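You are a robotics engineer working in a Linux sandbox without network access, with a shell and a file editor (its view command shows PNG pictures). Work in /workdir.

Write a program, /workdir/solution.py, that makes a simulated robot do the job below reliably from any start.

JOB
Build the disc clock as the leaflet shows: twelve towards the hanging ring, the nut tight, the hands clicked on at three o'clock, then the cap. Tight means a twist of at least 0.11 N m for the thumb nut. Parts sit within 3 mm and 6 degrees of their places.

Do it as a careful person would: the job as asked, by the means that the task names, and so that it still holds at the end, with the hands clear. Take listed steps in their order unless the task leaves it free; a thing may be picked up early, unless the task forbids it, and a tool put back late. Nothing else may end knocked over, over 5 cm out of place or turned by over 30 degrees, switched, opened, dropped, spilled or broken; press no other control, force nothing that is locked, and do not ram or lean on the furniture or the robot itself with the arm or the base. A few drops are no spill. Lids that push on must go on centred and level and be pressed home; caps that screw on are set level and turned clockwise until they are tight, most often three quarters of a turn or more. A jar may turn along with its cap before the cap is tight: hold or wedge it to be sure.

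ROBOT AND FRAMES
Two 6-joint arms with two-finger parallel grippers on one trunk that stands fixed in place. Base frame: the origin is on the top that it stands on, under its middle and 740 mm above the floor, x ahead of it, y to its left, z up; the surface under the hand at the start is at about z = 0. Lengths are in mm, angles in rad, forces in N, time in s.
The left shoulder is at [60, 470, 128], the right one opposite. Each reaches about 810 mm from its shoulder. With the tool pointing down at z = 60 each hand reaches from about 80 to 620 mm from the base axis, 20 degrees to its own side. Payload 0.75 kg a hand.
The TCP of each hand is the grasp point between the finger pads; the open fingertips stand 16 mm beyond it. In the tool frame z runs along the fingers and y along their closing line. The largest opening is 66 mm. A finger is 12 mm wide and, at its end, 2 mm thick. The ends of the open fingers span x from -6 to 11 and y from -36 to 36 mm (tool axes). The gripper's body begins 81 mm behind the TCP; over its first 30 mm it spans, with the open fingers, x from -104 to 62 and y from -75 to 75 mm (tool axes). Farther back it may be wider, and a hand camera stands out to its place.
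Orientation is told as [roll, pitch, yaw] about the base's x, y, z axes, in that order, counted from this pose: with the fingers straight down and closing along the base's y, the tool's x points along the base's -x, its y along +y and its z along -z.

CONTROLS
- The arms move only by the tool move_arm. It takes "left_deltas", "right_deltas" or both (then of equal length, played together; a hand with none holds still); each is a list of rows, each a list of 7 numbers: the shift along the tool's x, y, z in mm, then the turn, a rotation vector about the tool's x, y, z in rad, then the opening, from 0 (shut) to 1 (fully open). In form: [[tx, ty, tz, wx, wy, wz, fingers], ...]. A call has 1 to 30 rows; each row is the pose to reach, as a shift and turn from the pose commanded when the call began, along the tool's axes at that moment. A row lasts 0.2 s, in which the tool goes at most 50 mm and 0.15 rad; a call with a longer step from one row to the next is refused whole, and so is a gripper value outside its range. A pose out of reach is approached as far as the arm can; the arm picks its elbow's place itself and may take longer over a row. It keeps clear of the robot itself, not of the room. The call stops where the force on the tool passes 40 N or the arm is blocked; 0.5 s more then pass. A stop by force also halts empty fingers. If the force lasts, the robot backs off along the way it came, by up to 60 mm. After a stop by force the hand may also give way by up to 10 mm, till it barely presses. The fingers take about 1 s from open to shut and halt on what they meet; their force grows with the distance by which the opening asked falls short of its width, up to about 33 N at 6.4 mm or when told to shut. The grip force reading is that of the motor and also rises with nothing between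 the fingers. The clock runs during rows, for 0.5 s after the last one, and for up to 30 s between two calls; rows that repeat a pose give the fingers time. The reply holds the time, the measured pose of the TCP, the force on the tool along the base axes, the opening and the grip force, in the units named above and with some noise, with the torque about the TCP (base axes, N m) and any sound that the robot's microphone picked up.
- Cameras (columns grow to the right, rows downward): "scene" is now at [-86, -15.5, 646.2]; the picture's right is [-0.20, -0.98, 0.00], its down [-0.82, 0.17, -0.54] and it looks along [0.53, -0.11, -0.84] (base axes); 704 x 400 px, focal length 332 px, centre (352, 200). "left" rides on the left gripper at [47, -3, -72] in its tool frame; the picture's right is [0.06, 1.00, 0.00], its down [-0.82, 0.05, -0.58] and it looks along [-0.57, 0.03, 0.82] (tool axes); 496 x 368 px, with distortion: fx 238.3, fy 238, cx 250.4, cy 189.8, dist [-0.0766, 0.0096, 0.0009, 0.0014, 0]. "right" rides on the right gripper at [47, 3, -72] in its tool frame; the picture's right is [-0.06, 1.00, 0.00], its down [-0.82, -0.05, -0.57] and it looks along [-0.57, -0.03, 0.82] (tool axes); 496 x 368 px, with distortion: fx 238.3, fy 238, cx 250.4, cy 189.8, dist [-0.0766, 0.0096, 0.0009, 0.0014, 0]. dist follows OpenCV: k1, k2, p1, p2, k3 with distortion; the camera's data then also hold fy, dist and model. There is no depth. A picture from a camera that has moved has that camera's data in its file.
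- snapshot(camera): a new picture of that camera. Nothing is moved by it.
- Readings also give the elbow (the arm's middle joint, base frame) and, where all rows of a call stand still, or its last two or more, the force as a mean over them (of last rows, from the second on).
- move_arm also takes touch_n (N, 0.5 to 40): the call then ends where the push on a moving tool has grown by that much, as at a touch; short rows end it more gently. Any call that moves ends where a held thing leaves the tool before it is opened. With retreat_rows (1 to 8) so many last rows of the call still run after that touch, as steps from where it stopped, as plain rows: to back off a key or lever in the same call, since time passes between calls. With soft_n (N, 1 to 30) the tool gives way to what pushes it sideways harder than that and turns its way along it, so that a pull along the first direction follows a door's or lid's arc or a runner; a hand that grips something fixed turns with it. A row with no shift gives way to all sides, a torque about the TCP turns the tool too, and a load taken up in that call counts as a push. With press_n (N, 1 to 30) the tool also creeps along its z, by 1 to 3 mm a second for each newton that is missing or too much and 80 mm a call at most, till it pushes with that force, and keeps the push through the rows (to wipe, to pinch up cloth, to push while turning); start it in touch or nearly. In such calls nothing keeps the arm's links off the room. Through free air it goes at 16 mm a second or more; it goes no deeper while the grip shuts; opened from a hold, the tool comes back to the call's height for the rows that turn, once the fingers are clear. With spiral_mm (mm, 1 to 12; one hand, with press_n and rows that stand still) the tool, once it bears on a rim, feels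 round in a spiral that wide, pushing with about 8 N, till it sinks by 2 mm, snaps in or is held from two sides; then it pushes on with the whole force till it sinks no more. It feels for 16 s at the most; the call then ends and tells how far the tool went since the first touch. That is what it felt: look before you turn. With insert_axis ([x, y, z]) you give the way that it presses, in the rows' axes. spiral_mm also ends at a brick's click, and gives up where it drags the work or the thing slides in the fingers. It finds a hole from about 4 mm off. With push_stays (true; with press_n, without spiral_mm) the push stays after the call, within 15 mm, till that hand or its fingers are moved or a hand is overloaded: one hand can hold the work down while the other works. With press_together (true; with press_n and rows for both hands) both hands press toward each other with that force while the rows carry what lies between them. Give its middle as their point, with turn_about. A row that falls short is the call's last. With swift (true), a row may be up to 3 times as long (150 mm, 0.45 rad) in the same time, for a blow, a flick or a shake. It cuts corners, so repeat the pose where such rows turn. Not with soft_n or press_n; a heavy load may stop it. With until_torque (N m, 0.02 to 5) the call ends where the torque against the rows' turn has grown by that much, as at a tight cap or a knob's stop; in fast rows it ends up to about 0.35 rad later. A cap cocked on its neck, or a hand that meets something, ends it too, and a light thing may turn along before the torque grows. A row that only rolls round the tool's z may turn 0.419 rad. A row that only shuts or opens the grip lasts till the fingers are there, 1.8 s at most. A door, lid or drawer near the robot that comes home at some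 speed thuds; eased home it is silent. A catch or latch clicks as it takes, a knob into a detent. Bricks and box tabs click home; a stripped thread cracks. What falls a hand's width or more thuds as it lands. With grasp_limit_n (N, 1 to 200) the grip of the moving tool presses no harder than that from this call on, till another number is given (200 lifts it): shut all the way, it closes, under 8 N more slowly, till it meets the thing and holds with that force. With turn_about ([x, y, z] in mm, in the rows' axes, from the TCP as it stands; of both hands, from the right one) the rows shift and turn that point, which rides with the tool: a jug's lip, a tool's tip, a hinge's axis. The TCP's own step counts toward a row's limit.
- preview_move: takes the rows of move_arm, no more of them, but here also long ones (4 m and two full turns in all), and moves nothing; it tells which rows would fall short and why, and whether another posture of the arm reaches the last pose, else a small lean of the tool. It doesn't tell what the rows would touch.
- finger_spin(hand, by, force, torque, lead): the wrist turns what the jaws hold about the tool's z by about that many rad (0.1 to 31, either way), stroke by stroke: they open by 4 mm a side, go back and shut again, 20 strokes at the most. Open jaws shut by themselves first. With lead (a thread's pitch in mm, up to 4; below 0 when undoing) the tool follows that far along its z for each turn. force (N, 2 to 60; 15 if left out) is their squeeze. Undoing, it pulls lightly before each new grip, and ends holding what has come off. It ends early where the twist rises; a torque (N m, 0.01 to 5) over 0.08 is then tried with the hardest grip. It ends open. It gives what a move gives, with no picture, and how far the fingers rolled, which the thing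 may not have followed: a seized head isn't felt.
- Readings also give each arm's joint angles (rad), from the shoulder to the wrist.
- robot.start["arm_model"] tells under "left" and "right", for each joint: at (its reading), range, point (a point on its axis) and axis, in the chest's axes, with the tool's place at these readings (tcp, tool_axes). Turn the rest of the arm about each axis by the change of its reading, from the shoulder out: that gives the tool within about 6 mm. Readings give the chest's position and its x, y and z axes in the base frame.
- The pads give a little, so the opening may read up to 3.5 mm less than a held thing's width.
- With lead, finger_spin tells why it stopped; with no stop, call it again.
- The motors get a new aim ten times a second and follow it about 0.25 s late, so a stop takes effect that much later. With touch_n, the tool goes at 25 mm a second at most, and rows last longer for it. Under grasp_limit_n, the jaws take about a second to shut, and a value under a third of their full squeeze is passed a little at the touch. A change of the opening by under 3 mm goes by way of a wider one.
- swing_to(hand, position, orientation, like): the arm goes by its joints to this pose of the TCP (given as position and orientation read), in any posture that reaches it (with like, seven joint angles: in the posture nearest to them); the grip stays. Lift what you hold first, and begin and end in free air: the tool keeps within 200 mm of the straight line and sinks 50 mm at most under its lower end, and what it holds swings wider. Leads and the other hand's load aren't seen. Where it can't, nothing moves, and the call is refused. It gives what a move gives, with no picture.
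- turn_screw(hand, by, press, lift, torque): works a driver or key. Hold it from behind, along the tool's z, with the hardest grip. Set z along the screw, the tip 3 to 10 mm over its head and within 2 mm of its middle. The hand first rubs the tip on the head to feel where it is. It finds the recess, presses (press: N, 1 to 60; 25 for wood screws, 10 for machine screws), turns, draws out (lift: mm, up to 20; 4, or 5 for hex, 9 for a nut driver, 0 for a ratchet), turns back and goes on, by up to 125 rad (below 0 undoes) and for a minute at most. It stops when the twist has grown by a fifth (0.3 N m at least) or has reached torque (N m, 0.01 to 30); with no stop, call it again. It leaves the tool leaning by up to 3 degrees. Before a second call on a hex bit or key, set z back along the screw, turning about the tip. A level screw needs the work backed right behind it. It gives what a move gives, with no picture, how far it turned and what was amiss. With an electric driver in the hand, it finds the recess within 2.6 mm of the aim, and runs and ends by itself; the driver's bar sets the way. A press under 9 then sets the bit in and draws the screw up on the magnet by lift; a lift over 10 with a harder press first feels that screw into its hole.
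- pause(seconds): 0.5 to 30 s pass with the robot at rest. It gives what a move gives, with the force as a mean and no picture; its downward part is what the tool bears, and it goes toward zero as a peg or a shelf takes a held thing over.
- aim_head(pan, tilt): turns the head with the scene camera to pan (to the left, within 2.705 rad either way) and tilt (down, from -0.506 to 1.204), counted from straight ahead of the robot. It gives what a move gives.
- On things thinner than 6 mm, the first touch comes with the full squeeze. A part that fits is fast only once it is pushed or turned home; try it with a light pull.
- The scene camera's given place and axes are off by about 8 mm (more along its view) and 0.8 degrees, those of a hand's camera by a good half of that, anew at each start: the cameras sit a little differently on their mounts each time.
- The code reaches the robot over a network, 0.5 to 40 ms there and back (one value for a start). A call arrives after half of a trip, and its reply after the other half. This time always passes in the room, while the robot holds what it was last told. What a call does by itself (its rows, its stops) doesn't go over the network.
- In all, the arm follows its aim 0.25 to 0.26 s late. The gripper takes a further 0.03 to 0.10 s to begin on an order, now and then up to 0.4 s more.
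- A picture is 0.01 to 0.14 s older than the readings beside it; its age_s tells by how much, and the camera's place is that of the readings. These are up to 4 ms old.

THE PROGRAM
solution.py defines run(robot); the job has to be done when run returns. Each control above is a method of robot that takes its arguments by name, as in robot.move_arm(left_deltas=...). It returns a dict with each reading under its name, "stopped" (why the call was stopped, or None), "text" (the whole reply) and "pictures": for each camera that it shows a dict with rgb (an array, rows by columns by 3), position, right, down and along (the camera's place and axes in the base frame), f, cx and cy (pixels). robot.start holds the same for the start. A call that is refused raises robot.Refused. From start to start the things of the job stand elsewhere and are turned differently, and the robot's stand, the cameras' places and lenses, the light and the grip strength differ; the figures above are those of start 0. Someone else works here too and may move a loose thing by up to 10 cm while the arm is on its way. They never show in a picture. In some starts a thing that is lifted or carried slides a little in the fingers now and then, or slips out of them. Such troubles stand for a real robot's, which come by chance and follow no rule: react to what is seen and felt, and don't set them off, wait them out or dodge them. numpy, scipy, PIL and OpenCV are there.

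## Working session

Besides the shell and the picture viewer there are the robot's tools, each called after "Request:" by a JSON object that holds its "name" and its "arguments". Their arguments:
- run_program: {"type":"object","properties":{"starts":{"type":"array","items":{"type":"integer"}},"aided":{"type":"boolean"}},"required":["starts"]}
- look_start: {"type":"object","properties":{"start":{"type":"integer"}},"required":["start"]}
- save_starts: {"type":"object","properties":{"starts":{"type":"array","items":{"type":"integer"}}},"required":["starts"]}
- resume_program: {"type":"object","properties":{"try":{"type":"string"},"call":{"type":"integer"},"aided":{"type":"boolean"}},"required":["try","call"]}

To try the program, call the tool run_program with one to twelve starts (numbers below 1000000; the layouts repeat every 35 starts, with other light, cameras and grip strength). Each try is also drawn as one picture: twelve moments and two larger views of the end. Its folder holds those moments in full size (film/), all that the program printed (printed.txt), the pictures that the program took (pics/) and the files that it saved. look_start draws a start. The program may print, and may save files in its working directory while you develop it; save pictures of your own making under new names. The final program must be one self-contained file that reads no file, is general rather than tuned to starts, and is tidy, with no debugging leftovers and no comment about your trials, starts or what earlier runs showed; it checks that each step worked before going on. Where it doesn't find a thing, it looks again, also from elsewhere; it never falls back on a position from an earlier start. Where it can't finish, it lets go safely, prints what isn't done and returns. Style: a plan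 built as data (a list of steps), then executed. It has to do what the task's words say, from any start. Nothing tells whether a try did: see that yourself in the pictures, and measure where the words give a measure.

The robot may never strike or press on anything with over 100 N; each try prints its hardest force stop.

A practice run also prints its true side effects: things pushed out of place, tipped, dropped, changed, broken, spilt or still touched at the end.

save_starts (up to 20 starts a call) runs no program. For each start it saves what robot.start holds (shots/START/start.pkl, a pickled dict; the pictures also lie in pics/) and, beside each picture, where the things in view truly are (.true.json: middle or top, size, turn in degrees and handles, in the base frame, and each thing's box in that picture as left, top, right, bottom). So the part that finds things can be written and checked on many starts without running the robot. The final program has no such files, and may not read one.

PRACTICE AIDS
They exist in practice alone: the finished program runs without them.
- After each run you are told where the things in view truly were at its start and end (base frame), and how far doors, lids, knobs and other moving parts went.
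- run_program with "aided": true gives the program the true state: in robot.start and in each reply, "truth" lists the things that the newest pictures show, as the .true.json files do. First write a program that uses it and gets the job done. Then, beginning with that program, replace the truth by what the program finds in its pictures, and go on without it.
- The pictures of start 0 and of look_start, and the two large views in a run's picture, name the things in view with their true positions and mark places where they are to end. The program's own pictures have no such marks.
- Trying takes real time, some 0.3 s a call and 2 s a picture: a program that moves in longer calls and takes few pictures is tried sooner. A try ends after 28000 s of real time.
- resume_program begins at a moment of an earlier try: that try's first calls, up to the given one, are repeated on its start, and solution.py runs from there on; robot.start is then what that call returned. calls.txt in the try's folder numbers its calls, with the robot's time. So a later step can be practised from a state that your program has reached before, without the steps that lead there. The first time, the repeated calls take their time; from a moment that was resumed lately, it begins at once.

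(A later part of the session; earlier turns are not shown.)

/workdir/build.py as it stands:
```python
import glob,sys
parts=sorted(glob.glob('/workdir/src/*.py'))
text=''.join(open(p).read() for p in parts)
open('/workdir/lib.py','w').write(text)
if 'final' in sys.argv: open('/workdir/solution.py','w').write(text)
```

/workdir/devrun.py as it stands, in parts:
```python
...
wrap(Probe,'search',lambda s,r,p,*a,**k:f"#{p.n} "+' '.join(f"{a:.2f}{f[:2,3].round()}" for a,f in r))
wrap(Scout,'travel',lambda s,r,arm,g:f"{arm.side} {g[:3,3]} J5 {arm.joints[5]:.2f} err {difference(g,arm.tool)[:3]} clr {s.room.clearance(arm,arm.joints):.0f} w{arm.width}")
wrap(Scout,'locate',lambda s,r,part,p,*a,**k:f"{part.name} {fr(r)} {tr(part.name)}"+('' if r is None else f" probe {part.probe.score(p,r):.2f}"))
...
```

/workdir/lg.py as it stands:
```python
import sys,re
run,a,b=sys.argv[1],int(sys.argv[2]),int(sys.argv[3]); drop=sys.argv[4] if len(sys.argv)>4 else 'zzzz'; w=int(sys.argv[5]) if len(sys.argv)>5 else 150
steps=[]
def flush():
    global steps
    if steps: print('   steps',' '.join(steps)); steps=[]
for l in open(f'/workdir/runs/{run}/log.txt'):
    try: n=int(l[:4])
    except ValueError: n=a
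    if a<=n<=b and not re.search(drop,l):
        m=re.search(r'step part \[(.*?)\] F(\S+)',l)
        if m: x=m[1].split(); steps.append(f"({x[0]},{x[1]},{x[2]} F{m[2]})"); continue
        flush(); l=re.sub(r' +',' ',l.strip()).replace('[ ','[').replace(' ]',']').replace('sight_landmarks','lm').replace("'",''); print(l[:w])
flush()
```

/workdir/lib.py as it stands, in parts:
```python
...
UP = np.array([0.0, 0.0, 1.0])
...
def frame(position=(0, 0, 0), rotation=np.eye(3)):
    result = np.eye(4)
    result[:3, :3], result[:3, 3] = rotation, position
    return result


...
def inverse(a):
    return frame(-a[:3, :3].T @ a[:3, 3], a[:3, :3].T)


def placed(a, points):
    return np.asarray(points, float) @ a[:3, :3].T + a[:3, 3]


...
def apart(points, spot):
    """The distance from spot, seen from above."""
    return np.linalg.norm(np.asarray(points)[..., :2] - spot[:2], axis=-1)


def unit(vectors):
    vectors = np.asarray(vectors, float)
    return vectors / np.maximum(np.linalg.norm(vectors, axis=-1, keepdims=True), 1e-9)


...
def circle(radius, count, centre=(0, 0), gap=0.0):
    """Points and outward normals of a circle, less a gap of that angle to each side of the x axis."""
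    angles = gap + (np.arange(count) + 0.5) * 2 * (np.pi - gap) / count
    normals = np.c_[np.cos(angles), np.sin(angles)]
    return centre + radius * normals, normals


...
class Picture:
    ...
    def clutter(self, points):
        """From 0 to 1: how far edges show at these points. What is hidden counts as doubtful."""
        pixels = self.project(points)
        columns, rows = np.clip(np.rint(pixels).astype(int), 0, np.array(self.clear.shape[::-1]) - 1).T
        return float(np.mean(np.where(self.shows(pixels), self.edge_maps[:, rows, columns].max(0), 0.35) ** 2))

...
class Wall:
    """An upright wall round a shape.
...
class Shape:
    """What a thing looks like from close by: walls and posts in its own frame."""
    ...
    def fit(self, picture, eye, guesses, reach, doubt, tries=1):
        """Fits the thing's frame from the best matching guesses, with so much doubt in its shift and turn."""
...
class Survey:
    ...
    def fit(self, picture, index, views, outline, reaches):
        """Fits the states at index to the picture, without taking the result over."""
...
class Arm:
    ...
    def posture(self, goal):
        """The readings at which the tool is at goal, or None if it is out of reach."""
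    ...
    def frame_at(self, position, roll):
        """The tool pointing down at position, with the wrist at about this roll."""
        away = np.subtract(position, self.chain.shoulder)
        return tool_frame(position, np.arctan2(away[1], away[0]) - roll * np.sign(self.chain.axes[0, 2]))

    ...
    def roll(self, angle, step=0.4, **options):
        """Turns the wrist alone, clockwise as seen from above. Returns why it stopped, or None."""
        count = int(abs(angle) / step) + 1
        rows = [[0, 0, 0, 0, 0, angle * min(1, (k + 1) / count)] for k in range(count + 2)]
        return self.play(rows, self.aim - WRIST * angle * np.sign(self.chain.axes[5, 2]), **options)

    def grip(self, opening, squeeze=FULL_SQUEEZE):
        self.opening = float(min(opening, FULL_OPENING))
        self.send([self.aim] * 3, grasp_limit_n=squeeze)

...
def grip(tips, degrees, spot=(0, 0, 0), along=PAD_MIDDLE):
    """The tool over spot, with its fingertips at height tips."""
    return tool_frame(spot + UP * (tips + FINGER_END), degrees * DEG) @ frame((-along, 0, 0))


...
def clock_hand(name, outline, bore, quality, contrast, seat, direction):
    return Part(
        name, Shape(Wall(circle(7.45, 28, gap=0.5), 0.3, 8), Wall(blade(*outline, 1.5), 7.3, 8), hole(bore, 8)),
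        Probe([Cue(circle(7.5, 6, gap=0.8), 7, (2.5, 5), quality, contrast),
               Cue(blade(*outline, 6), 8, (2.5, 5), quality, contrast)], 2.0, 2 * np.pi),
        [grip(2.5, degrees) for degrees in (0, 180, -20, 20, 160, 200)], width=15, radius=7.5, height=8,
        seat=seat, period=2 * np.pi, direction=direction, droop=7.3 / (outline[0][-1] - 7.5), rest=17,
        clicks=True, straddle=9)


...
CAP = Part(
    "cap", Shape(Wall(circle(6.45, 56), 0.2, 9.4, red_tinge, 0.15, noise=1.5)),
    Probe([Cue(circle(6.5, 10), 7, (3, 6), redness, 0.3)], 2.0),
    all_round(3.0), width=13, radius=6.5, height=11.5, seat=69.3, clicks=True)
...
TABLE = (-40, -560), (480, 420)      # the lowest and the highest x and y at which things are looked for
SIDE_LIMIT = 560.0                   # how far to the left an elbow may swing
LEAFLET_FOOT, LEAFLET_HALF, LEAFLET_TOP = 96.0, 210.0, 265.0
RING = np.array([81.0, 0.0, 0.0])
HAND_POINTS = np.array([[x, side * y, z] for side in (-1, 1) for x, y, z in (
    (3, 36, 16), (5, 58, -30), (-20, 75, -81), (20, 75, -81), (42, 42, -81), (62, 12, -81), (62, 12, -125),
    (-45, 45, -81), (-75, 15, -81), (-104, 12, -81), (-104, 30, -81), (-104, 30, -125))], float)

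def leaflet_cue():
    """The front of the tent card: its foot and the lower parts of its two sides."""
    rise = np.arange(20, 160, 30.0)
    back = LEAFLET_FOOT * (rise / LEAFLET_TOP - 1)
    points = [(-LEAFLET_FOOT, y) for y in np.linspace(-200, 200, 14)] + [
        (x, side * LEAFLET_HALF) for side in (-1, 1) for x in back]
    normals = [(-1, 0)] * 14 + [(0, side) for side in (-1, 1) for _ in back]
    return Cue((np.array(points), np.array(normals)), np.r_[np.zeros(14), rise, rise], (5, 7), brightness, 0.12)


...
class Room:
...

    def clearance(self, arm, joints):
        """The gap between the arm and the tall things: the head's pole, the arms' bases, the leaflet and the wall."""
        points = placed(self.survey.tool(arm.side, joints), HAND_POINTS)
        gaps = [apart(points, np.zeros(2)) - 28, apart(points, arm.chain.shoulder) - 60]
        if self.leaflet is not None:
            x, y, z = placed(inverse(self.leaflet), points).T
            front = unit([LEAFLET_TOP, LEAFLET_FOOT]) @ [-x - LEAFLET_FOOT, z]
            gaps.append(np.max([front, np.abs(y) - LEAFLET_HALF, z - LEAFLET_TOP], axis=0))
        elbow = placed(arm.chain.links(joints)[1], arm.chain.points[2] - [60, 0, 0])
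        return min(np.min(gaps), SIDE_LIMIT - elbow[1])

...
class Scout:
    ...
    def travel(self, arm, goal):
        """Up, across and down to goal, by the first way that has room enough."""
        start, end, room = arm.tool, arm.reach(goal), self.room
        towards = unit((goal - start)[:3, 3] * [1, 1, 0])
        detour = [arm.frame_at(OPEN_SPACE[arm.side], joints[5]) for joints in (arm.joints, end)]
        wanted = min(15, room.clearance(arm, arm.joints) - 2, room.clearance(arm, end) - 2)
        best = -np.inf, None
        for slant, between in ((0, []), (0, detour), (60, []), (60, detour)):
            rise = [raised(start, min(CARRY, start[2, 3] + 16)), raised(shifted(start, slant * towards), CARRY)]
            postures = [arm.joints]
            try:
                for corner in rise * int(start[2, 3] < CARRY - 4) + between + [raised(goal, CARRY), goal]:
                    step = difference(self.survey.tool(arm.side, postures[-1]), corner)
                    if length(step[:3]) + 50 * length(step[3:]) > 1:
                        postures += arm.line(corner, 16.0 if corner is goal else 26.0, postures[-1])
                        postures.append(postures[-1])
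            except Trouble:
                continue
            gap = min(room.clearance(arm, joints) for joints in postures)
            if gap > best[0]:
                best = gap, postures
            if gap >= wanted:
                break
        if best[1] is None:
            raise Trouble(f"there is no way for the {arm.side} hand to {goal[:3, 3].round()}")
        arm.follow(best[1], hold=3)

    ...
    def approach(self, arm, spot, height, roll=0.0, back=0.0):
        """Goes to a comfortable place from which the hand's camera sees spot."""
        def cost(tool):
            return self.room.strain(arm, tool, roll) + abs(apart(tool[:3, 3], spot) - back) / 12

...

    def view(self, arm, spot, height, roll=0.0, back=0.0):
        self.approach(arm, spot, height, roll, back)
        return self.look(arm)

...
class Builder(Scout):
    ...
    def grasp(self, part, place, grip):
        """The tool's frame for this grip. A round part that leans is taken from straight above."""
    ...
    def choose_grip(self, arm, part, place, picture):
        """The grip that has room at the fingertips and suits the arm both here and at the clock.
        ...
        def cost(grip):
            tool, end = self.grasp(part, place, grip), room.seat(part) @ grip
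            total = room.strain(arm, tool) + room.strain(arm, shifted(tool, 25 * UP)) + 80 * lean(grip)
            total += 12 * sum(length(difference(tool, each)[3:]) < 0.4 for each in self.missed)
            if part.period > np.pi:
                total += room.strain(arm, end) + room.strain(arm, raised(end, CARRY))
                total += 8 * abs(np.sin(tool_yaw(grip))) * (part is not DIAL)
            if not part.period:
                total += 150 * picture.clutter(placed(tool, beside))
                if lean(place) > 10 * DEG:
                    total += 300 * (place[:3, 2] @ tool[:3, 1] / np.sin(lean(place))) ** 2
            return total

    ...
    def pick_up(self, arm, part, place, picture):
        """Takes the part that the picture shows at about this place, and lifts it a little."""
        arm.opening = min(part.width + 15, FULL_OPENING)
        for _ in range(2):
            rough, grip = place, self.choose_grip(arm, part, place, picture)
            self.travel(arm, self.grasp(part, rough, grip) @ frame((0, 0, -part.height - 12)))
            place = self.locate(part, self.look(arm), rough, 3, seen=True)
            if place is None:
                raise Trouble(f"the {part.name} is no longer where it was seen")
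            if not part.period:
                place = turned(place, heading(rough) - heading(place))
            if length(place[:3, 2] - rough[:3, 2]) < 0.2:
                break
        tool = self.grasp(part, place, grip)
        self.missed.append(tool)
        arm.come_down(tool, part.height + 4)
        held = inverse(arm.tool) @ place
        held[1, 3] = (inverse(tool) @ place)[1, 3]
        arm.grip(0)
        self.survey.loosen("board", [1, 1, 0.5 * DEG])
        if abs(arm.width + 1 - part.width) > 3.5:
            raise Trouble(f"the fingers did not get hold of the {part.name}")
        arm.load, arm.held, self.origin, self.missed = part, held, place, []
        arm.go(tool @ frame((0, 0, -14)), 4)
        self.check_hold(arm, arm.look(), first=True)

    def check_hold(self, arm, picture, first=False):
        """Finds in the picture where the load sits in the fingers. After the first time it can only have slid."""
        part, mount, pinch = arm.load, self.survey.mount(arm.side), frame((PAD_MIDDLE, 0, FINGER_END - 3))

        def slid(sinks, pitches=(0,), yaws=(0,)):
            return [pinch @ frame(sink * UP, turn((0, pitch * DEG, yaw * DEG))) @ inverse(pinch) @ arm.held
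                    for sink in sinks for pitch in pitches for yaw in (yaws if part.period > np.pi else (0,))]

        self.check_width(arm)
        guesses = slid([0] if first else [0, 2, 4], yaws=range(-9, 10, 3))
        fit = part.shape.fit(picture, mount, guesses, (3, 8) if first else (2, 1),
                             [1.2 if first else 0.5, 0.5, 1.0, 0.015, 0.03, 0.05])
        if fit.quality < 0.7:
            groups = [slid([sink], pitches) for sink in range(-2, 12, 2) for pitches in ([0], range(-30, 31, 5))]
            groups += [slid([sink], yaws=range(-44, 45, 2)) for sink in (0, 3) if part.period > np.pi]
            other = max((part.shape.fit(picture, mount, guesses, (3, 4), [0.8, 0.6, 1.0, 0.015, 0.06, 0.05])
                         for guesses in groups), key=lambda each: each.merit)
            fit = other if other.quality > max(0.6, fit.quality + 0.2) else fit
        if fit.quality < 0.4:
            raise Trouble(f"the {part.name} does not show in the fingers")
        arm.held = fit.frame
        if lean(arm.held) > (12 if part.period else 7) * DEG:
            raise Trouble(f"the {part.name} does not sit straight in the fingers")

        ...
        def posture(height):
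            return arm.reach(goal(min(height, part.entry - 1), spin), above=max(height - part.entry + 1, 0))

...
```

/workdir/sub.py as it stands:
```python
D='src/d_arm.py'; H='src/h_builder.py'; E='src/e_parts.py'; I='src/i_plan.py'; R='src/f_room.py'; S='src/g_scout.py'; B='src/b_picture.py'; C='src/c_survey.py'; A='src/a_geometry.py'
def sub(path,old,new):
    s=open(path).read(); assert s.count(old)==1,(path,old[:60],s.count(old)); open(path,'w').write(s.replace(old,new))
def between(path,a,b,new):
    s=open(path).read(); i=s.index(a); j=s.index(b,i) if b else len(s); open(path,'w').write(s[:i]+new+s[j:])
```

View /workdir/tmp/a.png

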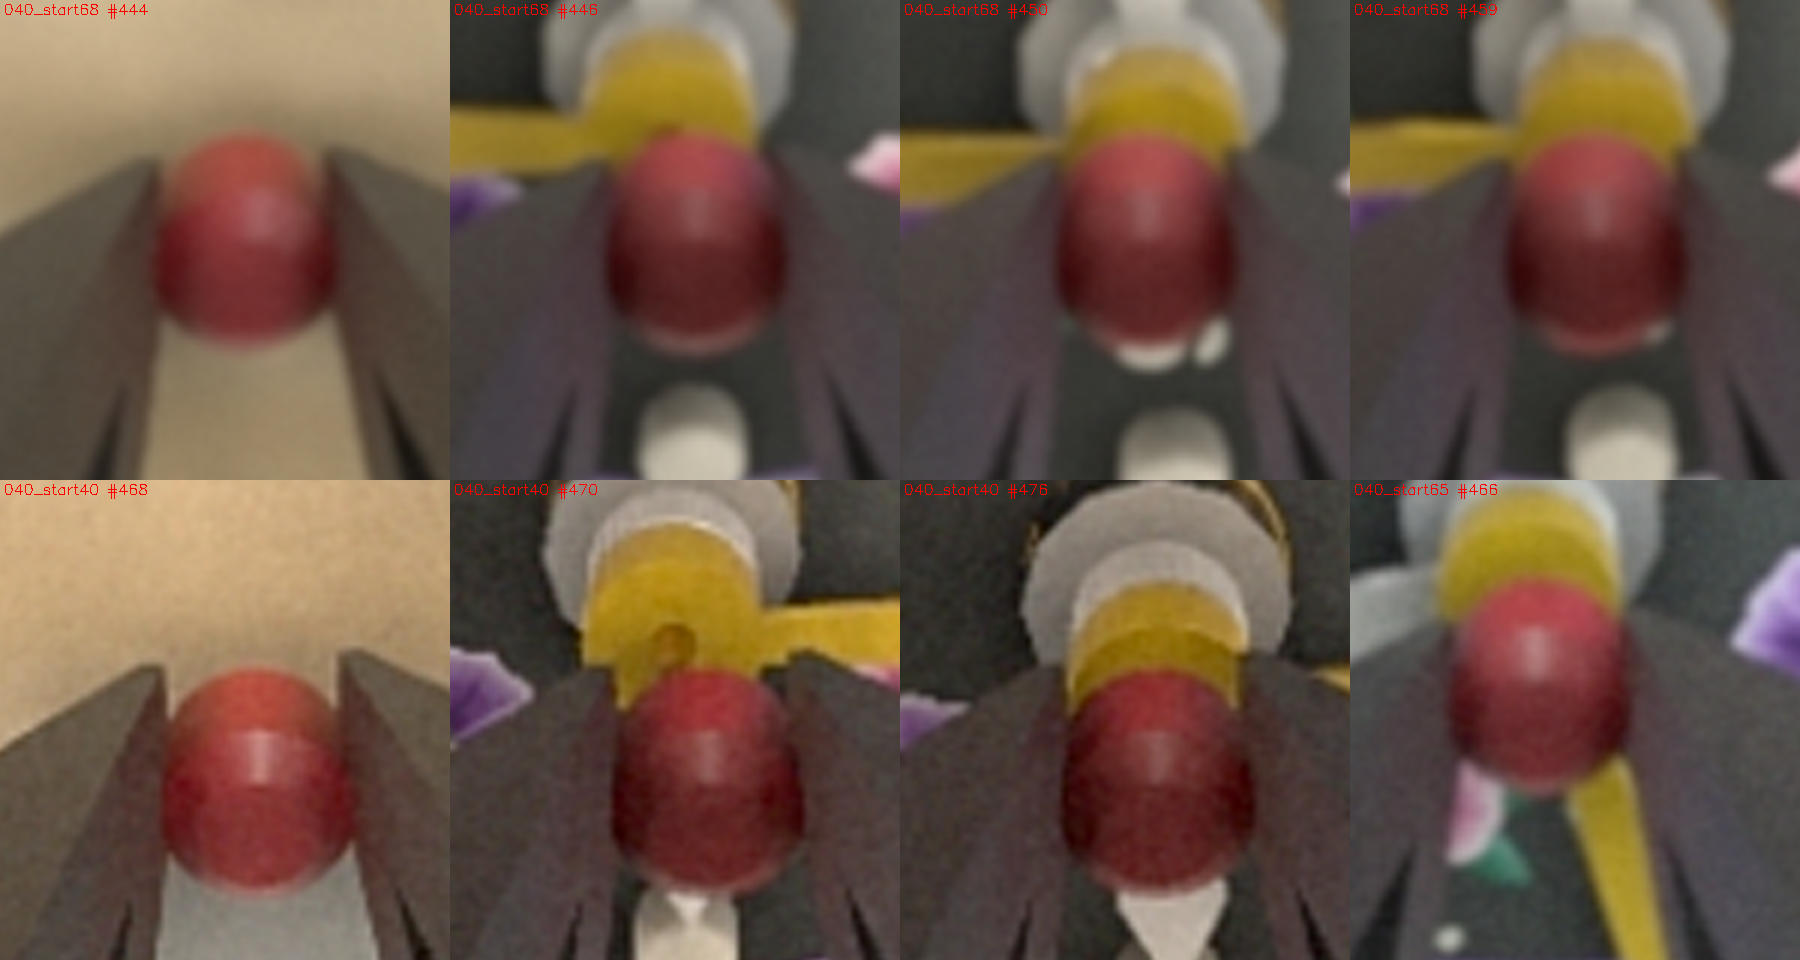

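```bash
cd /workdir && python3 - <<'E'
from sub import *
# --- clearance per obstacle
sub(R,'SIDE_LIMIT = 560.0                   # how far to the left an elbow may swing\n',
      'SIDE_LIMIT = 545.0                   # farther to the left, an upper arm that leans back may meet the wall\nUPPER_ARM = 300.0\n')
between(R,'    def clearance(self, arm, joints):',None,'''    def gaps(self, arm, joints):
        """The room that the hand leaves to the head's pole, its own base and the leaflet, and the elbow to the wall."""
        tool, shoulder = self.survey.tool(arm.side, joints), arm.chain.shoulder
        points, rail = placed(tool, HAND_POINTS), placed(tool, RAIL_POINTS)
        base = min(apart(points, shoulder).min() - 60, np.maximum(apart(rail, shoulder) - 100, rail[:, 2] - 160).min())
        leaflet = np.inf
        if self.leaflet is not None:
            x, y, z = placed(inverse(self.leaflet), points).T
            front = unit([LEAFLET_TOP, LEAFLET_FOOT]) @ [-x - LEAFLET_FOOT, z]
            leaflet = np.max([front, np.abs(y) - LEAFLET_HALF, z - LEAFLET_TOP], axis=0).min()
        elbow = shoulder[1] + UPPER_ARM * np.sin(joints[1]) * np.sin(joints[0]) * np.sign(arm.chain.axes[0, 2])
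        return np.array([apart(points, np.zeros(2)).min() - 28, base, min(leaflet, 99), SIDE_LIMIT - elbow])

    def strain(self, arm, goal, roll=0.0):
        """How awkward it is for the arm to stand at goal, if its wrist should be at about this roll."""
        joints = arm.posture(goal)
        if joints is None:
            return np.inf
        *hand, elbow = np.maximum(30 - self.gaps(arm, joints), 0)
        return 0.05 * max(hand) ** 2 + 0.3 * elbow + abs(joints[5] - roll) + 30 * max(0, abs(joints[5]) - 2.75)
''')
sub(R,'''

def leaflet_cue():''','''RAIL_POINTS = HAND_POINTS[np.abs(HAND_POINTS[:, 1]) == 75]


def leaflet_cue():''')
sub(S,'''        wanted = min(15, room.clearance(arm, arm.joints) - 2, room.clearance(arm, end) - 2)
''','''        wanted = np.minimum(np.minimum(room.gaps(arm, arm.joints), room.gaps(arm, end)) - 2, 15)
''')
sub(S,'''            gap = min(room.clearance(arm, joints) for joints in postures)
            if gap > best[0]:
                best = gap, postures
            if gap >= wanted:
                break
''','''            spare = min((room.gaps(arm, joints) - wanted).min() for joints in postures)
            if spare > best[0]:
                best = spare, postures
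            if spare >= 0:
                break
''')
between(S,'        def cost(tool):\n            return self.room.strain(arm, tool, roll) + abs(apart','    def view(self',
'''        def tool(each, more):
            return arm.frame_at(spot * [1, 1, 0] + height * UP, each) @ frame((back + more, 0, 0))

        choices = [(tool(each, more), penalty) for each in np.arange(-2.5, 2.6, 0.25)
                   for more, penalty in ((0, 0), (25, 2), (-25, 3), (-50, 8))]
        self.travel(arm, min(choices, key=lambda choice: self.room.strain(arm, choice[0], roll) + choice[1])[0])

''')
# --- grips
sub(H,'''            if not part.period:
                total += 150 * picture.clutter(placed(tool, beside))
''','''            if not part.period:
                total += 150 * picture.clutter(placed(tool, beside))
                total += 10 * max(0, tool[2, 3] - grip[2, 3] - placed(place, UP * part.height / 2)[2] + part.height / 2 - 1)
''')
sub(H,'''            rough, grip = place, self.choose_grip(arm, part, place, picture)
            self.travel(arm, self.grasp(part, rough, grip) @ frame((0, 0, -part.height - 12)))
''','''            rough, grip = place, self.choose_grip(arm, part, place, picture)
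            tool = self.grasp(part, rough, grip)
            self.missed.append(tool)
            self.travel(arm, tool @ frame((0, 0, -part.height - 12)))
            self.missed.pop()
''')
# --- hold
between(H,"        guesses = slid([0] if first else [0, 2, 4]","        if fit.quality < 0.7:",'''        fit = part.shape.fit(picture, mount, slid([0], yaws=range(-9, 10, 3)), (3, 8) if first else (0, 0),
                             [1.2 if first else 0.35, 0.5, 1.0, 0.015, 0.03, 0.05])
''')
sub(E,'''        clicks=True, straddle=9)''','''        clicks=True, straddle=9, slack=6)''')
E
sed -i 's/s.room.clearance(arm,arm.joints):.0f/s.room.gaps(arm,arm.joints).round()/' devrun.py
python3 build.py; cat > tmp/v.py <<'E'
import sys,runpy; sys.path.insert(0,'/workdir')
import lib
from lib import *
v=sys.argv[1]
if v=='A': CAP.shape=Shape(Wall(circle(6.45, 56), 0.2, 9.4, red_tinge, 0.15, noise=3))
if v=='B': CAP.shape=Shape(Wall(circle(6.45, 100), 0.2, None, red_tinge, 0.15, noise=2))
sys.argv=['th.py','0[34]*','cap']; runpy.run_path('th.py')
E
for v in O A B; do python3 tmp/v.py $v > tmp/o$v.txt; done; paste <(cut -d' ' -f1,2,4 tmp/oO.txt) <(sed 's/.* d \(\[[^]]*\]\) \[[^]]*\] \(.*\) true.*/\1 \2/' tmp/oO.txt) <(sed 's/.* d \(\[[^]]*\]\) \[[^]]*\] \(.*\) true.*/\1 \2/' tmp/oA.txt) <(sed 's/.* d \(\[[^]]*\]\) \[[^]]*\] \(.*\) true.*/\1 \2/' tmp/oB.txt)
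```

```text
start26 404 1st	[-0.7 -0.   0.1] [1.0] 0	[-0.7 -0.   0. ] [1.0] 0	[-0.7 -0.   0. ] [1.0] 0
start26 406 2nd	[ 0. -0.  0.] [0.93] 0	[ 0. -0.  0.] [0.93] 0	[ 0.1 -0.1  0.1] [0.93] 0
start31 453 1st	[ 0.2 -0.   0.2] [0.97] 0	[ 0.2 -0.   0.1] [1.0] 0	[ 0.2 -0.   0.1] [0.96] 0
start31 455 2nd	[ 0.  -0.1  0.1] [0.83] 0	[ 0. -0.  0.] [0.86] 0	[ 0.1 -0.1  0.1] [0.88] 0
start4 416 1st	[-0.6 -0.1 -0.1] [0.97] 0	[-0.7 -0.1  0. ] [0.97] 0	[-0.6 -0.1  0.1] [0.96] 0
start4 418 2nd	[ 0. -0. -0.] [0.83] 0	[ 0. -0.  0.] [0.8] 0	[0.  0.  0.1] [0.89] 0
start23 504 1st	[ 0.4 -0.   0.2] [0.97] 0	[0.4 0.  0.1] [0.97] 0	[0.4 0.  0. ] [1.0] 0
start23 506 2nd	[ 0.1 -0.1  0.3] [0.81] 0	[ 0.1 -0.   0.2] [0.97] 0	[ 0.1 -0.1  0.3] [1.0] 0
start17 551 1st	[-0.3 -0.1  0.4] [1.0] 0	[-0.1 -0.   0. ] [0.97] 0	[-0.2 -0.1 -0. ] [1.0] 0
start17 554 2nd	[0.1 0.1 0.2] [0.97] 0	[0.  0.  0.1] [1.0] 0	[0.1 0.1 0.3] [0.93] 0
start21 574 1st	[ 0.  -0.   0.2] [0.97] 0	[ 0.1 -0.   0.1] [0.9] 0	[0. 0. 0.] [1.0] 0
start21 576 2nd	[ 0.  -0.1  0.1] [0.9] 0	[ 0.  -0.   0.1] [0.9] 0	[ 0.1 -0.1  0.2] [1.0] 0
start25 461 1st	[-0.5 -0.   0.2] [0.97] 0	[-0.5 -0.   0.1] [1.0] 0	[-0.5 -0.1 -0. ] [0.96] 0
start25 463 2nd	[ 0.  -0.  -0.1] [0.79] 0	[-0. -0. -0.] [0.83] 0	[ 0.1 -0.   0.3] [0.77] 0
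start34 433 1st	[ 0.2 -0.1  0.3] [0.94] 0	[0.4 0.  0. ] [0.97] 0	[ 0.2 -0.1  0.1] [1.0] 0
start34 435 2nd	[ 0.  -0.   0.1] [0.94] 0	[ 0.  -0.   0.1] [0.97] 0	[ 0.1 -0.   0.2] [0.96] 0
start6 454 1st	[ 0.1 -0.   0.2] [0.79] 0	[ 2.1 -0.  -0.3] [0.66] 0.97	[ 0.1 -0.1  0. ] [1.0] 0
start6 456 2nd	[ 0.  -0.1  0. ] [1.0] 0	[ 0. -0.  0.] [0.7] 0	[ 0.1 -0.   0.2] [0.96] 0
start6 538 1st	[-0.6 -0.1  0.2] [1.0] 0	[-0.5 -0.   0. ] [0.93] 0	[-0.6 -0.1 -0. ] [0.97] 0
start6 540 2nd	[ 0.  -0.1  0. ] [0.83] 0	[ 0. -0.  0.] [0.83] 0	[ 0.1 -0.1  0.3] [0.9] 0
start6 454 1st	[0.3 0.  0.1] [0.86] 0	[ 0.3  0.  -0. ] [0.79] 0	[ 0.3 -0.2 -0.1] [1.0] 0
start6 456 2nd	[ 0.  -0.1 -0. ] [0.83] 0	[ 0. -0.  0.] [0.86] 0	[0.1 0.  0.2] [0.97] 0
start6 463 2nd	[ 0. -0.  0.] [0.83] 0	[ 0. -0.  0.] [0.86] 0	[0. 0. 0.] [1.0] 0
start40 468 1st	[0.5 0.  0.2] [0.9] 0	[0.5 0.  0.1] [0.93] 0	[0.5 0.  0. ] [0.96] 0
start40 470 2nd	[0.  0.  0.1] [0.83] 0	[0.  0.  0.1] [0.87] 0	[ 0.1 -0.   0.2] [0.88] 0
start40 476 2nd	[-0.   0.   0.1] [0.97] 0	[ 0. -0.  0.] [0.93] 0	[-0.   0.  -0.1] [1.0] 0
start51 440 1st	[ 0.1 -0.   0.2] [0.97] 0	[ 0.1 -0.   0.1] [0.97] 0	[0.1 0.  0. ] [0.92] 0
start51 442 2nd	[ 0.  -0.1 -0.1] [0.93] 0	[-0. -0. -0.] [0.93] 0	[ 0.  -0.1  0.1] [0.92] 0
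start51 446 2nd	[0.  0.  0.1] [0.97] 0	[ 0. -0.  0.] [0.97] 0	[ 0. -0.  0.] [0.96] 0
start65 455 1st	[ 0.3 -0.   0.1] [1.0] 0	[0.4 0.  0. ] [1.0] 0	[ 0.1 -0.   0. ] [1.0] 0
start65 457 2nd	[-0.  -0.1  0. ] [1.0] 0	[-0.  -0.  -0.1] [1.0] 0	[ 0.1 -0.1  0.2] [1.0] 0
start65 466 2nd	[-0. -0.  0.] [1.0] 0	[-0. -0. -0.] [1.0] 0	[ 0.  -0.   0.1] [1.0] 0
start67 469 1st	[ 0.5 -0.3  0.2] [1.0] 0	[ 0.6 -0.4  0.1] [0.97] 0	[ 0.6 -0.2  0. ] [1.0] 0
start67 471 2nd	[ 0.   0.1 -0. ] [1.0] 0	[0. 0. 0.] [0.97] 0	[0.  0.  0.2] [1.0] 0
start67 476 2nd	[0.  0.1 0. ] [1.0] 0	[0.  0.1 0. ] [0.97] 0	[0. 0. 0.] [1.0] 0
start68 444 1st	[ 0.3 -0.   0.1] [0.97] 0	[0.5 0.  0. ] [0.93] 0	[0. 0. 0.] [0.96] 0
start68 446 2nd	[-0.1 -0.1 -0.4] [0.86] 0	[ 0.6 -0.  -1.9] [0.69] 0.93	[ 0.1 -0.1  0.3] [0.88] 0
start68 450 2nd	[ 0.  -0.1  0.1] [0.76] 0	[ 0. -0.  0.] [0.72] 0	[ 0. -0.  0.] [0.92] 0
start68 452 2nd	[-0.  0. -0.] [0.93] 0	[0. 0. 0.] [0.79] 0	[-0.  -0.  -0.1] [0.92] 0
start68 459 2nd	[ 0.   0.  -0.2] [0.9] 0	[-0.   0.  -0.1] [0.9] 0	[-0.  0. -0.] [0.92] 0
start68 493 1st	[ 1.1 -0.4  0. ] [0.97] 0	[ 1.2 -0.4 -0.1] [0.91] 0	[ 0.8 -0.   0.1] [1.0] 0
start68 495 2nd	[-0.   0.  -0.2] [0.84] 0	[-0.   0.  -0.2] [0.87] 0	[ 0.1 -0.2  0.2] [1.0] 0
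start68 504 2nd	[0.  0.  0.1] [0.77] 0	[0. 0. 0.] [0.71] 0	[ 0.  -0.1  0.1] [1.0] 0
43	43	43	43
```

```bash
cd /workdir && python3 - <<'E'
from sub import *
sub(E,'Shape(Wall(circle(6.45, 56), 0.2, 9.4, red_tinge, 0.15, noise=1.5))','Shape(Wall(circle(6.45, 100), 0.2, None, red_tinge, 0.15, noise=1.5))')
E
python3 build.py; (python3 th.py '0[34]*' > tmp/o1.txt &  python3 tl2.py 'runs/0[34]*' > tmp/o2.txt; wait); cat tmp/o1.txt tmp/o2.txt
```

```text
Still running in the background as job /tmp/bash_jobs.1000/fad52407b547 (pid 28846).
```

```bash
cd /workdir && ls runs/040_start42/pics | grep png | tr '\n' ' '; python3 lg.py 040_start42 103 140 'sight_land' 170 | head -60; cat tmp/o1.txt tmp/o2.txt
```

```text
000_left.png 000_right.png 000_scene.png 005_scene.png 007_left.png 008_left.png 011_left.png 015_left.png 020_right.png 021_right.png 024_right.png 026_right.png 029_right.png 032_right.png 034_right.png 046_right.png 049_right.png 055_right.png 071_right.png 073_right.png 077_right.png 090_right.png 093_right.png 098_right.png 126_right.png 130_left.png 132_left.png 144_left.png 147_left.png 149_left.png 152_scene.png 154_left.png 156_left.png 158_left.png 161_left.png 163_left.png 165_left.png 168_left.png 170_left.png 172_left.png 174_left.png 177_left.png 179_left.png 182_scene.png 184_left.png 186_left.png 188_left.png 190_scene.png 192_left.png 194_left.png 197_left.png 199_scene.png 201_left.png 203_left.png 205_left.png 207_left.png 211_scene.png 213_left.png 215_left.png 217_left.png 219_left.png 221_left.png 224_left.png 103 fit #103 [158.7 51.4 27.6] y-83.2 t1.7 q0.75 m0.51 s2
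103 inspect spacer [-1.2 0.2 -1.4] y0.0 t1.7 <[153. 52. 29.] y-75 t0> <[153.7 51.9 0.] y-82 t0>
103 ===== 7 lay the dial on, twelve towards the ring
104 travel right [280. -330. 220.] J5 0.55 err [-1.7 -0.3 1.] clr 113 w65.9
104 search #4 0.92[155. 250.]
105 travel left [148.7 264.7 138.] J5 -0.01 err [0.4 -1. -1.7] clr 45 w65.9
106 search #106 0.92[155. 250.]
106 fit #106 [154.7 231.8 0.7] y14.8 t0.5 q0.35 m0.26 s1
106 fit #106 [154.1 250.4 29.5] y20.7 t0.1 q0.89 m0.77 s0
106 locate dial [154.1 250.4 29.5] y20.7 t0.1 <[149. 252. 30.] y21 t0> probe 0.96
106 pick_up > dial
107 travel left [139.3 298.3 71.7] J5 1.49 err [1.3 -0.6 0.2] clr 42 w25.9
108 fit #108 [177.8 244.2 0.6] y18.8 t1.7 q0.24 m0.17 s3
108 fit #108 [153.2 251.6 29.9] y20.7 t0.5 q0.85 m0.75 s0
108 fit #108 [153.2 251.6 29.9] y20.7 t0.5 q0.85 m0.75 s0
108 locate dial [153.2 251.6 29.9] y20.7 t0.5 <[149. 252. 30.] y21 t0> probe 0.20
112 land [-0.6 1.2 0.1] tip [137.7 300.7 48.1] F0.1 T0.03 w25.9
115 push 0 tip [137.4 300.1 32.6] F-0.9 T-0.05 w25.9
115 come_down err [-0.8 0.6 -0.5] tip [137.4 300.1 32.6] F-0.9 T-0.05 w25.9
116 grip 0 tip [137.4 299.9 32.8] F-0.2 T0.01 w10.0
117 go err [-0.3 0.1 1.2] part [-3.2 201.4 46.3] F-2.1 T-0.02 w10.0
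118 check_hold > was [2.3 -50. 18.4] y179.9 t0.9 truth-in-tool [6.2 -48.2 19.7] <[149. 252. 45.] y21 t1>
118 fit #118 [2.1 -50.5 18.3] y179.8 t1.0 q0.86 m0.79 s1
118 check_hold [2.1 -50.5 18.3] y179.8 t1.0 w10.0
118 put_on > dial
119 !! stopped in row 11 (left hand): the held thing left the tool; the commanded pose is now the measured one
119 TROUBLE the left arm was stopped (stopped in row 11 (left hand): the held thing left the tool; the commanded pose is now the measured one)
119 lay_down > dial
120 travel left [153.2 251.6 114.] J5 1.24 err [-0.5 4.3 -2.8] clr 62 w0.0
121 TROUBLE the dial slipped out of the fingers
122 travel left [141.5 51.7 114.] J5 1.27 err [2.9 2.3 -0.1] clr 67 w65.9
123 fit #123 [159.3 44.2 37.] y-63.3 t3.7 q0.10 m0.03 s4
123 inspect dial None <[156. 182. -4.] y24 t16> <[153.7 51.9 0.] y-82 t0>
124 travel left [280. 380. 220.] J5 0.37 err [-2.4 1.4 1.] clr 111 w65.9
125 search #125 0.85[152. 180.] 0.54[185. 240.] 0.54[248. 198.]
126 travel left [147.6 195.2 138.] J5 -0.01 err [0. -1.5 -1.7] clr 96 w65.9
127 search #127 0.73[155. 182.]
127 fit #127 [166.7 182.2 -0.6] y13.5 t0.1 q0.38 m0.27 s1
127 fit #127 [152.8 188.7 28.7] y13.9 t2.0 q0.26 m0.17 s4
127 locate dial None <[156. 182. -4.] y24 t16>
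127 fit #127 [156.3 178.5 -0.5] y27.3 t0.2 q0.34 m0.25 s2
127 fit #127 [158.7 191.3 28.1] y27.8 t0.7 q0.27 m0.17 s3
127 locate dial None <[156. 182. -4.] y24 t16>
128 travel left [177.4 254.1 138.] J5 -0.02 err [0.2 -1.3 2.6] clr 68 w65.9
129 search #129 0.57[165. 240.]
129 fit #129 [161.2 215. -0.4] y-50.0 t0.6 q0.24 m0.16 s4
129 fit #129 [154. 240.7 29.9] y-42.6 t0.1 q0.18 m0.14 s0
129 locate dial None <[156. 182. -4.] y24 t16>
129 fit #129 [187.2 215.5 -0.4] y-86.0 t0.9 q0.22 m0.16 s1
129 fit #129 [190.1 232.2 29.3] y-83.1 t0.7 q0.20 m0.12 s1
129 locate dial None <[156. 182. -4.] y24 t16>
130 travel left [238.4 210.7 138.] J5 -0.02 err [0.9 -0.1 -2.6] clr 103 w65.9
131 search #131 0.54[252. 222.]
131 fit #131 [248.6 215.4 0.2] y-151.4 t0.2 q0.09 m0.07 s1
131 fit #131 [255.8 214.9 29.7] y-165.7 t0.3 q0.14 m0.09 s1
131 locate dial None <[156. 182. -4.] y24 t16>
131 fit #131 [255. 180.8 0.1] y166.4 t0.4 q0.12 m0.07 s2
131 fit #131 [256.8 194.5 29.6] y170.7 t0.4 q0.15 m0.10 s2
131 locate dial None <[156. 182. -4.] y24 t16>
132 travel left [151.5 69.8 140.] J5 -0.01 err [-2.9 1.6 -1.5] clr 59 w65.9
030_start1 67 spacer 2nd true -2.0 20 old 5.1 16.7 new (np.float64(5.6), 20.6)
030_start18 67 movement 2nd true 12.0 9 old 16.0 8.7 new None
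030_start18 92 spacer 1st true -3.0 29 old -0.0 0.1 new (np.float64(7.9), 31.0)
030_start18 138 spacer 1st true -3.0 29 old 9.1 0.4 new (np.float64(7.9), 33.2)
030_start18 155 spacer 1st true -3.0 29 old -0.2 0.1 new (np.float64(8.7), 33.9)
030_start18 172 spacer 1st true -3.0 29 old 6.7 22.3 new (np.float64(7.9), 31.1)
030_start23 172 washer 1st true 17.0 0 old 15.7 1.1 new (np.float64(9.8), 0.2)
030_start23 174 washer 2nd true 17.0 0 old 14.9 2.8 new (np.float64(15.0), 0.4)
030_start26 156 washer 2nd true 17.0 0 old 15.9 3.2 new (np.float64(16.3), 0.2)
030_start31 161 washer 2nd true 17.0 0 old 15.8 3.5 new (np.float64(15.2), 0.9)
030_start31 410 minute hand 1st true 17.0 0 old 9.7 1.0 new (np.float64(16.2), 0.3)
030_start4 160 washer 2nd true 17.0 0 old 16.5 3.4 new (np.float64(16.2), 0.9)
032_start18 92 spacer 1st true -3.0 29 old -0.2 0.4 new (np.float64(7.5), 31.0)
033_start23 242 nut 1st true -2.0 50 old 7.0 44.4 new (np.float64(8.6), 50.2)
034_start23 230 nut 1st true -2.0 50 old 6.7 31.6 new (np.float64(8.7), 49.8)
034_start23 493 cap 1st true 9.0 0 old 8.1 2.9 new (np.float64(9.0), 0.0)
037_start17 99 spacer 1st true 9.0 0 old 1.2 2.4 new (np.float64(9.0), 0.4)
037_start21 185 washer 1st true 17.0 0 old 10.1 1.7 new (np.float64(16.5), 0.3)
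037_start21 421 minute hand 1st true 17.0 0 old 9.8 1.1 new (np.float64(16.3), 0.3)
037_start21 423 minute hand 2nd true 17.0 0 old 11.3 3.4 new (np.float64(16.1), 0.2)
037_start21 497 minute hand 1st true 3.0 8 old 8.1 2.6 new (np.float64(9.7), 8.8)
037_start21 499 minute hand 2nd true 3.0 8 old 8.4 5.6 new (np.float64(9.5), 10.0)
037_start25 55 spacer 1st true -2.0 21 old 5.0 18.2 new (np.float64(5.7), 21.4)
037_start25 57 spacer 2nd true -2.0 21 old 4.8 17.6 new (np.float64(4.8), 15.7)
037_start25 164 washer 1st true 17.0 0 old 10.0 1.2 new (np.float64(16.2), 0.3)
037_start25 385 minute hand 1st true 17.0 0 old 9.8 1.4 new (np.float64(16.3), 0.1)
037_start25 413 minute hand 1st true -6.0 8 old -0.9 1.4 new (np.float64(0.8), 10.1)
037_start25 415 minute hand 2nd true -6.0 8 old -1.1 3.3 new (np.float64(0.6), 9.4)
037_start34 160 washer 1st true 17.0 0 old 15.5 1.0 new (np.float64(10.0), 0.4)
037_start6 160 washer 1st true 17.0 0 old 11.1 2.3 new (np.float64(16.4), 0.2)
```

```bash
cd /workdir && cat tmp/o1.txt | cut -c1-150; tail -n +31 tmp/o2.txt | sed 's/np.float64//g'; python3 - <<'E'
import cv2,numpy as np
ims=[cv2.imread(f'runs/040_start42/pics/{n}.png') for n in ('152_scene','154_left','156_left')]
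ims[0]=cv2.resize(ims[0][180:400,60:420],None,fx=1.67,fy=1.67)
H=max(i.shape[0] for i in ims)
cv2.imwrite('tmp/a.png',np.hstack([np.pad(i,((0,H-i.shape[0]),(0,0),(0,0))) for i in ims]))
E
```

```text
(no output)
```

View /workdir/tmp/a.png

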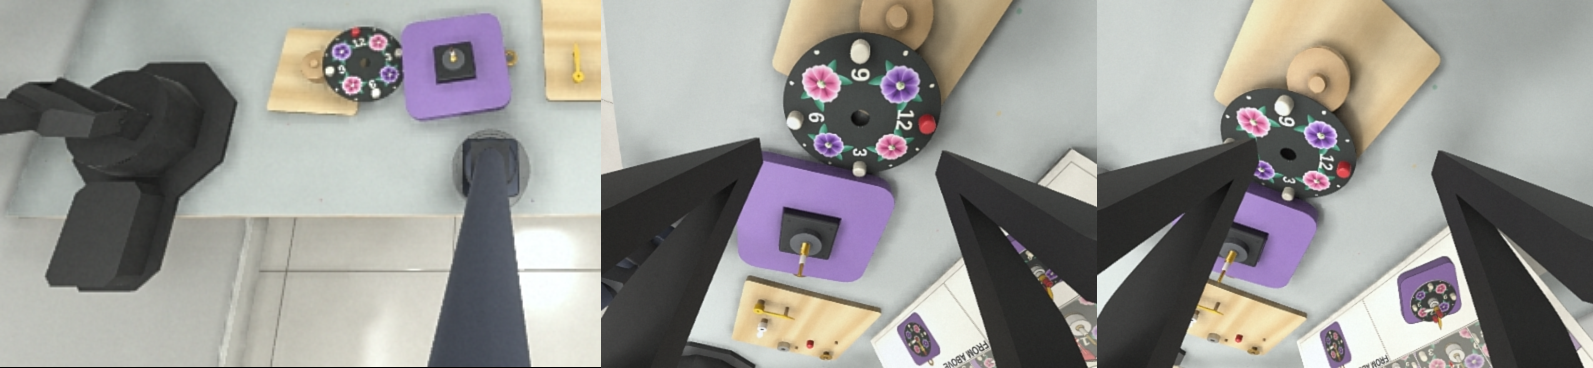

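```bash
cd /workdir && cat /tmp/bash_jobs.1000/fad52407b547/stdout | sed 's/np.float64//g' | cut -c1-150 | grep -v "^03.*old" ; cat /tmp/bash_jobs.1000/fad52407b547/stderr | tail -5; wc tmp/o1.txt tmp/o2.txt; tail -n +31 tmp/o2.txt
```

```text
Traceback (most recent call last):
  File "/workdir/tl2.py", line 18, in <module>
    P=P or {p.n:p for p in pickle.load(open(d+'/log.pkl','rb'))[0]}
                                       ~~~~^^^^^^^^^^^^^^^^^^^
FileNotFoundError: [Errno 2] No such file or directory: 'runs/040_start42/log.pkl'
   0    0    0 tmp/o1.txt
  30  397 2397 tmp/o2.txt
  30  397 2397 total
```

```bash
cd /workdir && head -5 /tmp/bash_jobs.1000/fad52407b547/stderr; cat holds.py; cat runs/040_start42/pics/154_left.json | head -c 900; ls runs/040_start42/pics | grep -v png | head -5
```

```text
Traceback (most recent call last):
  File "/workdir/tl2.py", line 18, in <module>
    P=P or {p.n:p for p in pickle.load(open(d+'/log.pkl','rb'))[0]}
                                       ~~~~^^^^^^^^^^^^^^^^^^^
FileNotFoundError: [Errno 2] No such file or directory: 'runs/040_start42/log.pkl'
"""collect in-hand checks: list of (run, n, part, picture, was, result)"""
import re,glob,pickle,sys,numpy as np,devrun
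from dbg import *
def collect(pattern):
    out=[]
    for d in sorted(glob.glob(f'/workdir/runs/{pattern}')):
        try: P={p.n:p for p in pickle.load(open(d+'/log.pkl','rb'))[0]}
        except Exception: continue
        part=None
        for l in open(d+'/log.txt'):
            m=re.search(r'(pick_up|put_on) > (.*)',l)
            if m: part=m[2].strip()
            if 'check_hold >' in l: out.append((d.split('/')[-1],int(l[:4]),part,P[int(l[:4])]))
    return out
if __name__=='__main__':
    import cv2
    sc=float(sys.argv[3]); box=[int(v) for v in sys.argv[4].split(',')]; ims=[]
    for run,n,part,p in collect(sys.argv[1]):
        if part==sys.argv[2]:
            im=show(p,None,sc,None,0.8,mask=False)
            for (f,fr,q),c in zip(p.fits,[(0,255,0),(0,0,255)]):
                for a in f: cv2.circle(im,tuple(int(v) for v in (a+.5)*sc),1,c,-1)
            ims.append(label(im[int(box[1]*sc):int(box[3]*sc),int(box[0]*sc):int(box[2]*sc)].copy(),f'{run[4:]} #{n} '+' '.join(f'{q:.2f}' for _,_,q in p.fits)))
    tile(ims[:int(sys.argv[6]) if len(sys.argv)>6 else 12],int(sys.argv[5]))
{"position": [130.6, 242.3, 208.8], "right": [0.9357, 0.3528, 0.002], "down": [0.2925, -0.7789, 0.5548], "along": [0.1973, -0.5186, -0.832], "f": 238.3, "cx": 250.4, "cy": 189.8, "fy": 238.0, "dist": [-0.0766, 0.0096, 0.0009, 0.0014, 0], "model": "radial", "age_s": 0.131}000_left.json
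000_right.json
000_scene.json
005_scene.json
007_left.json
```

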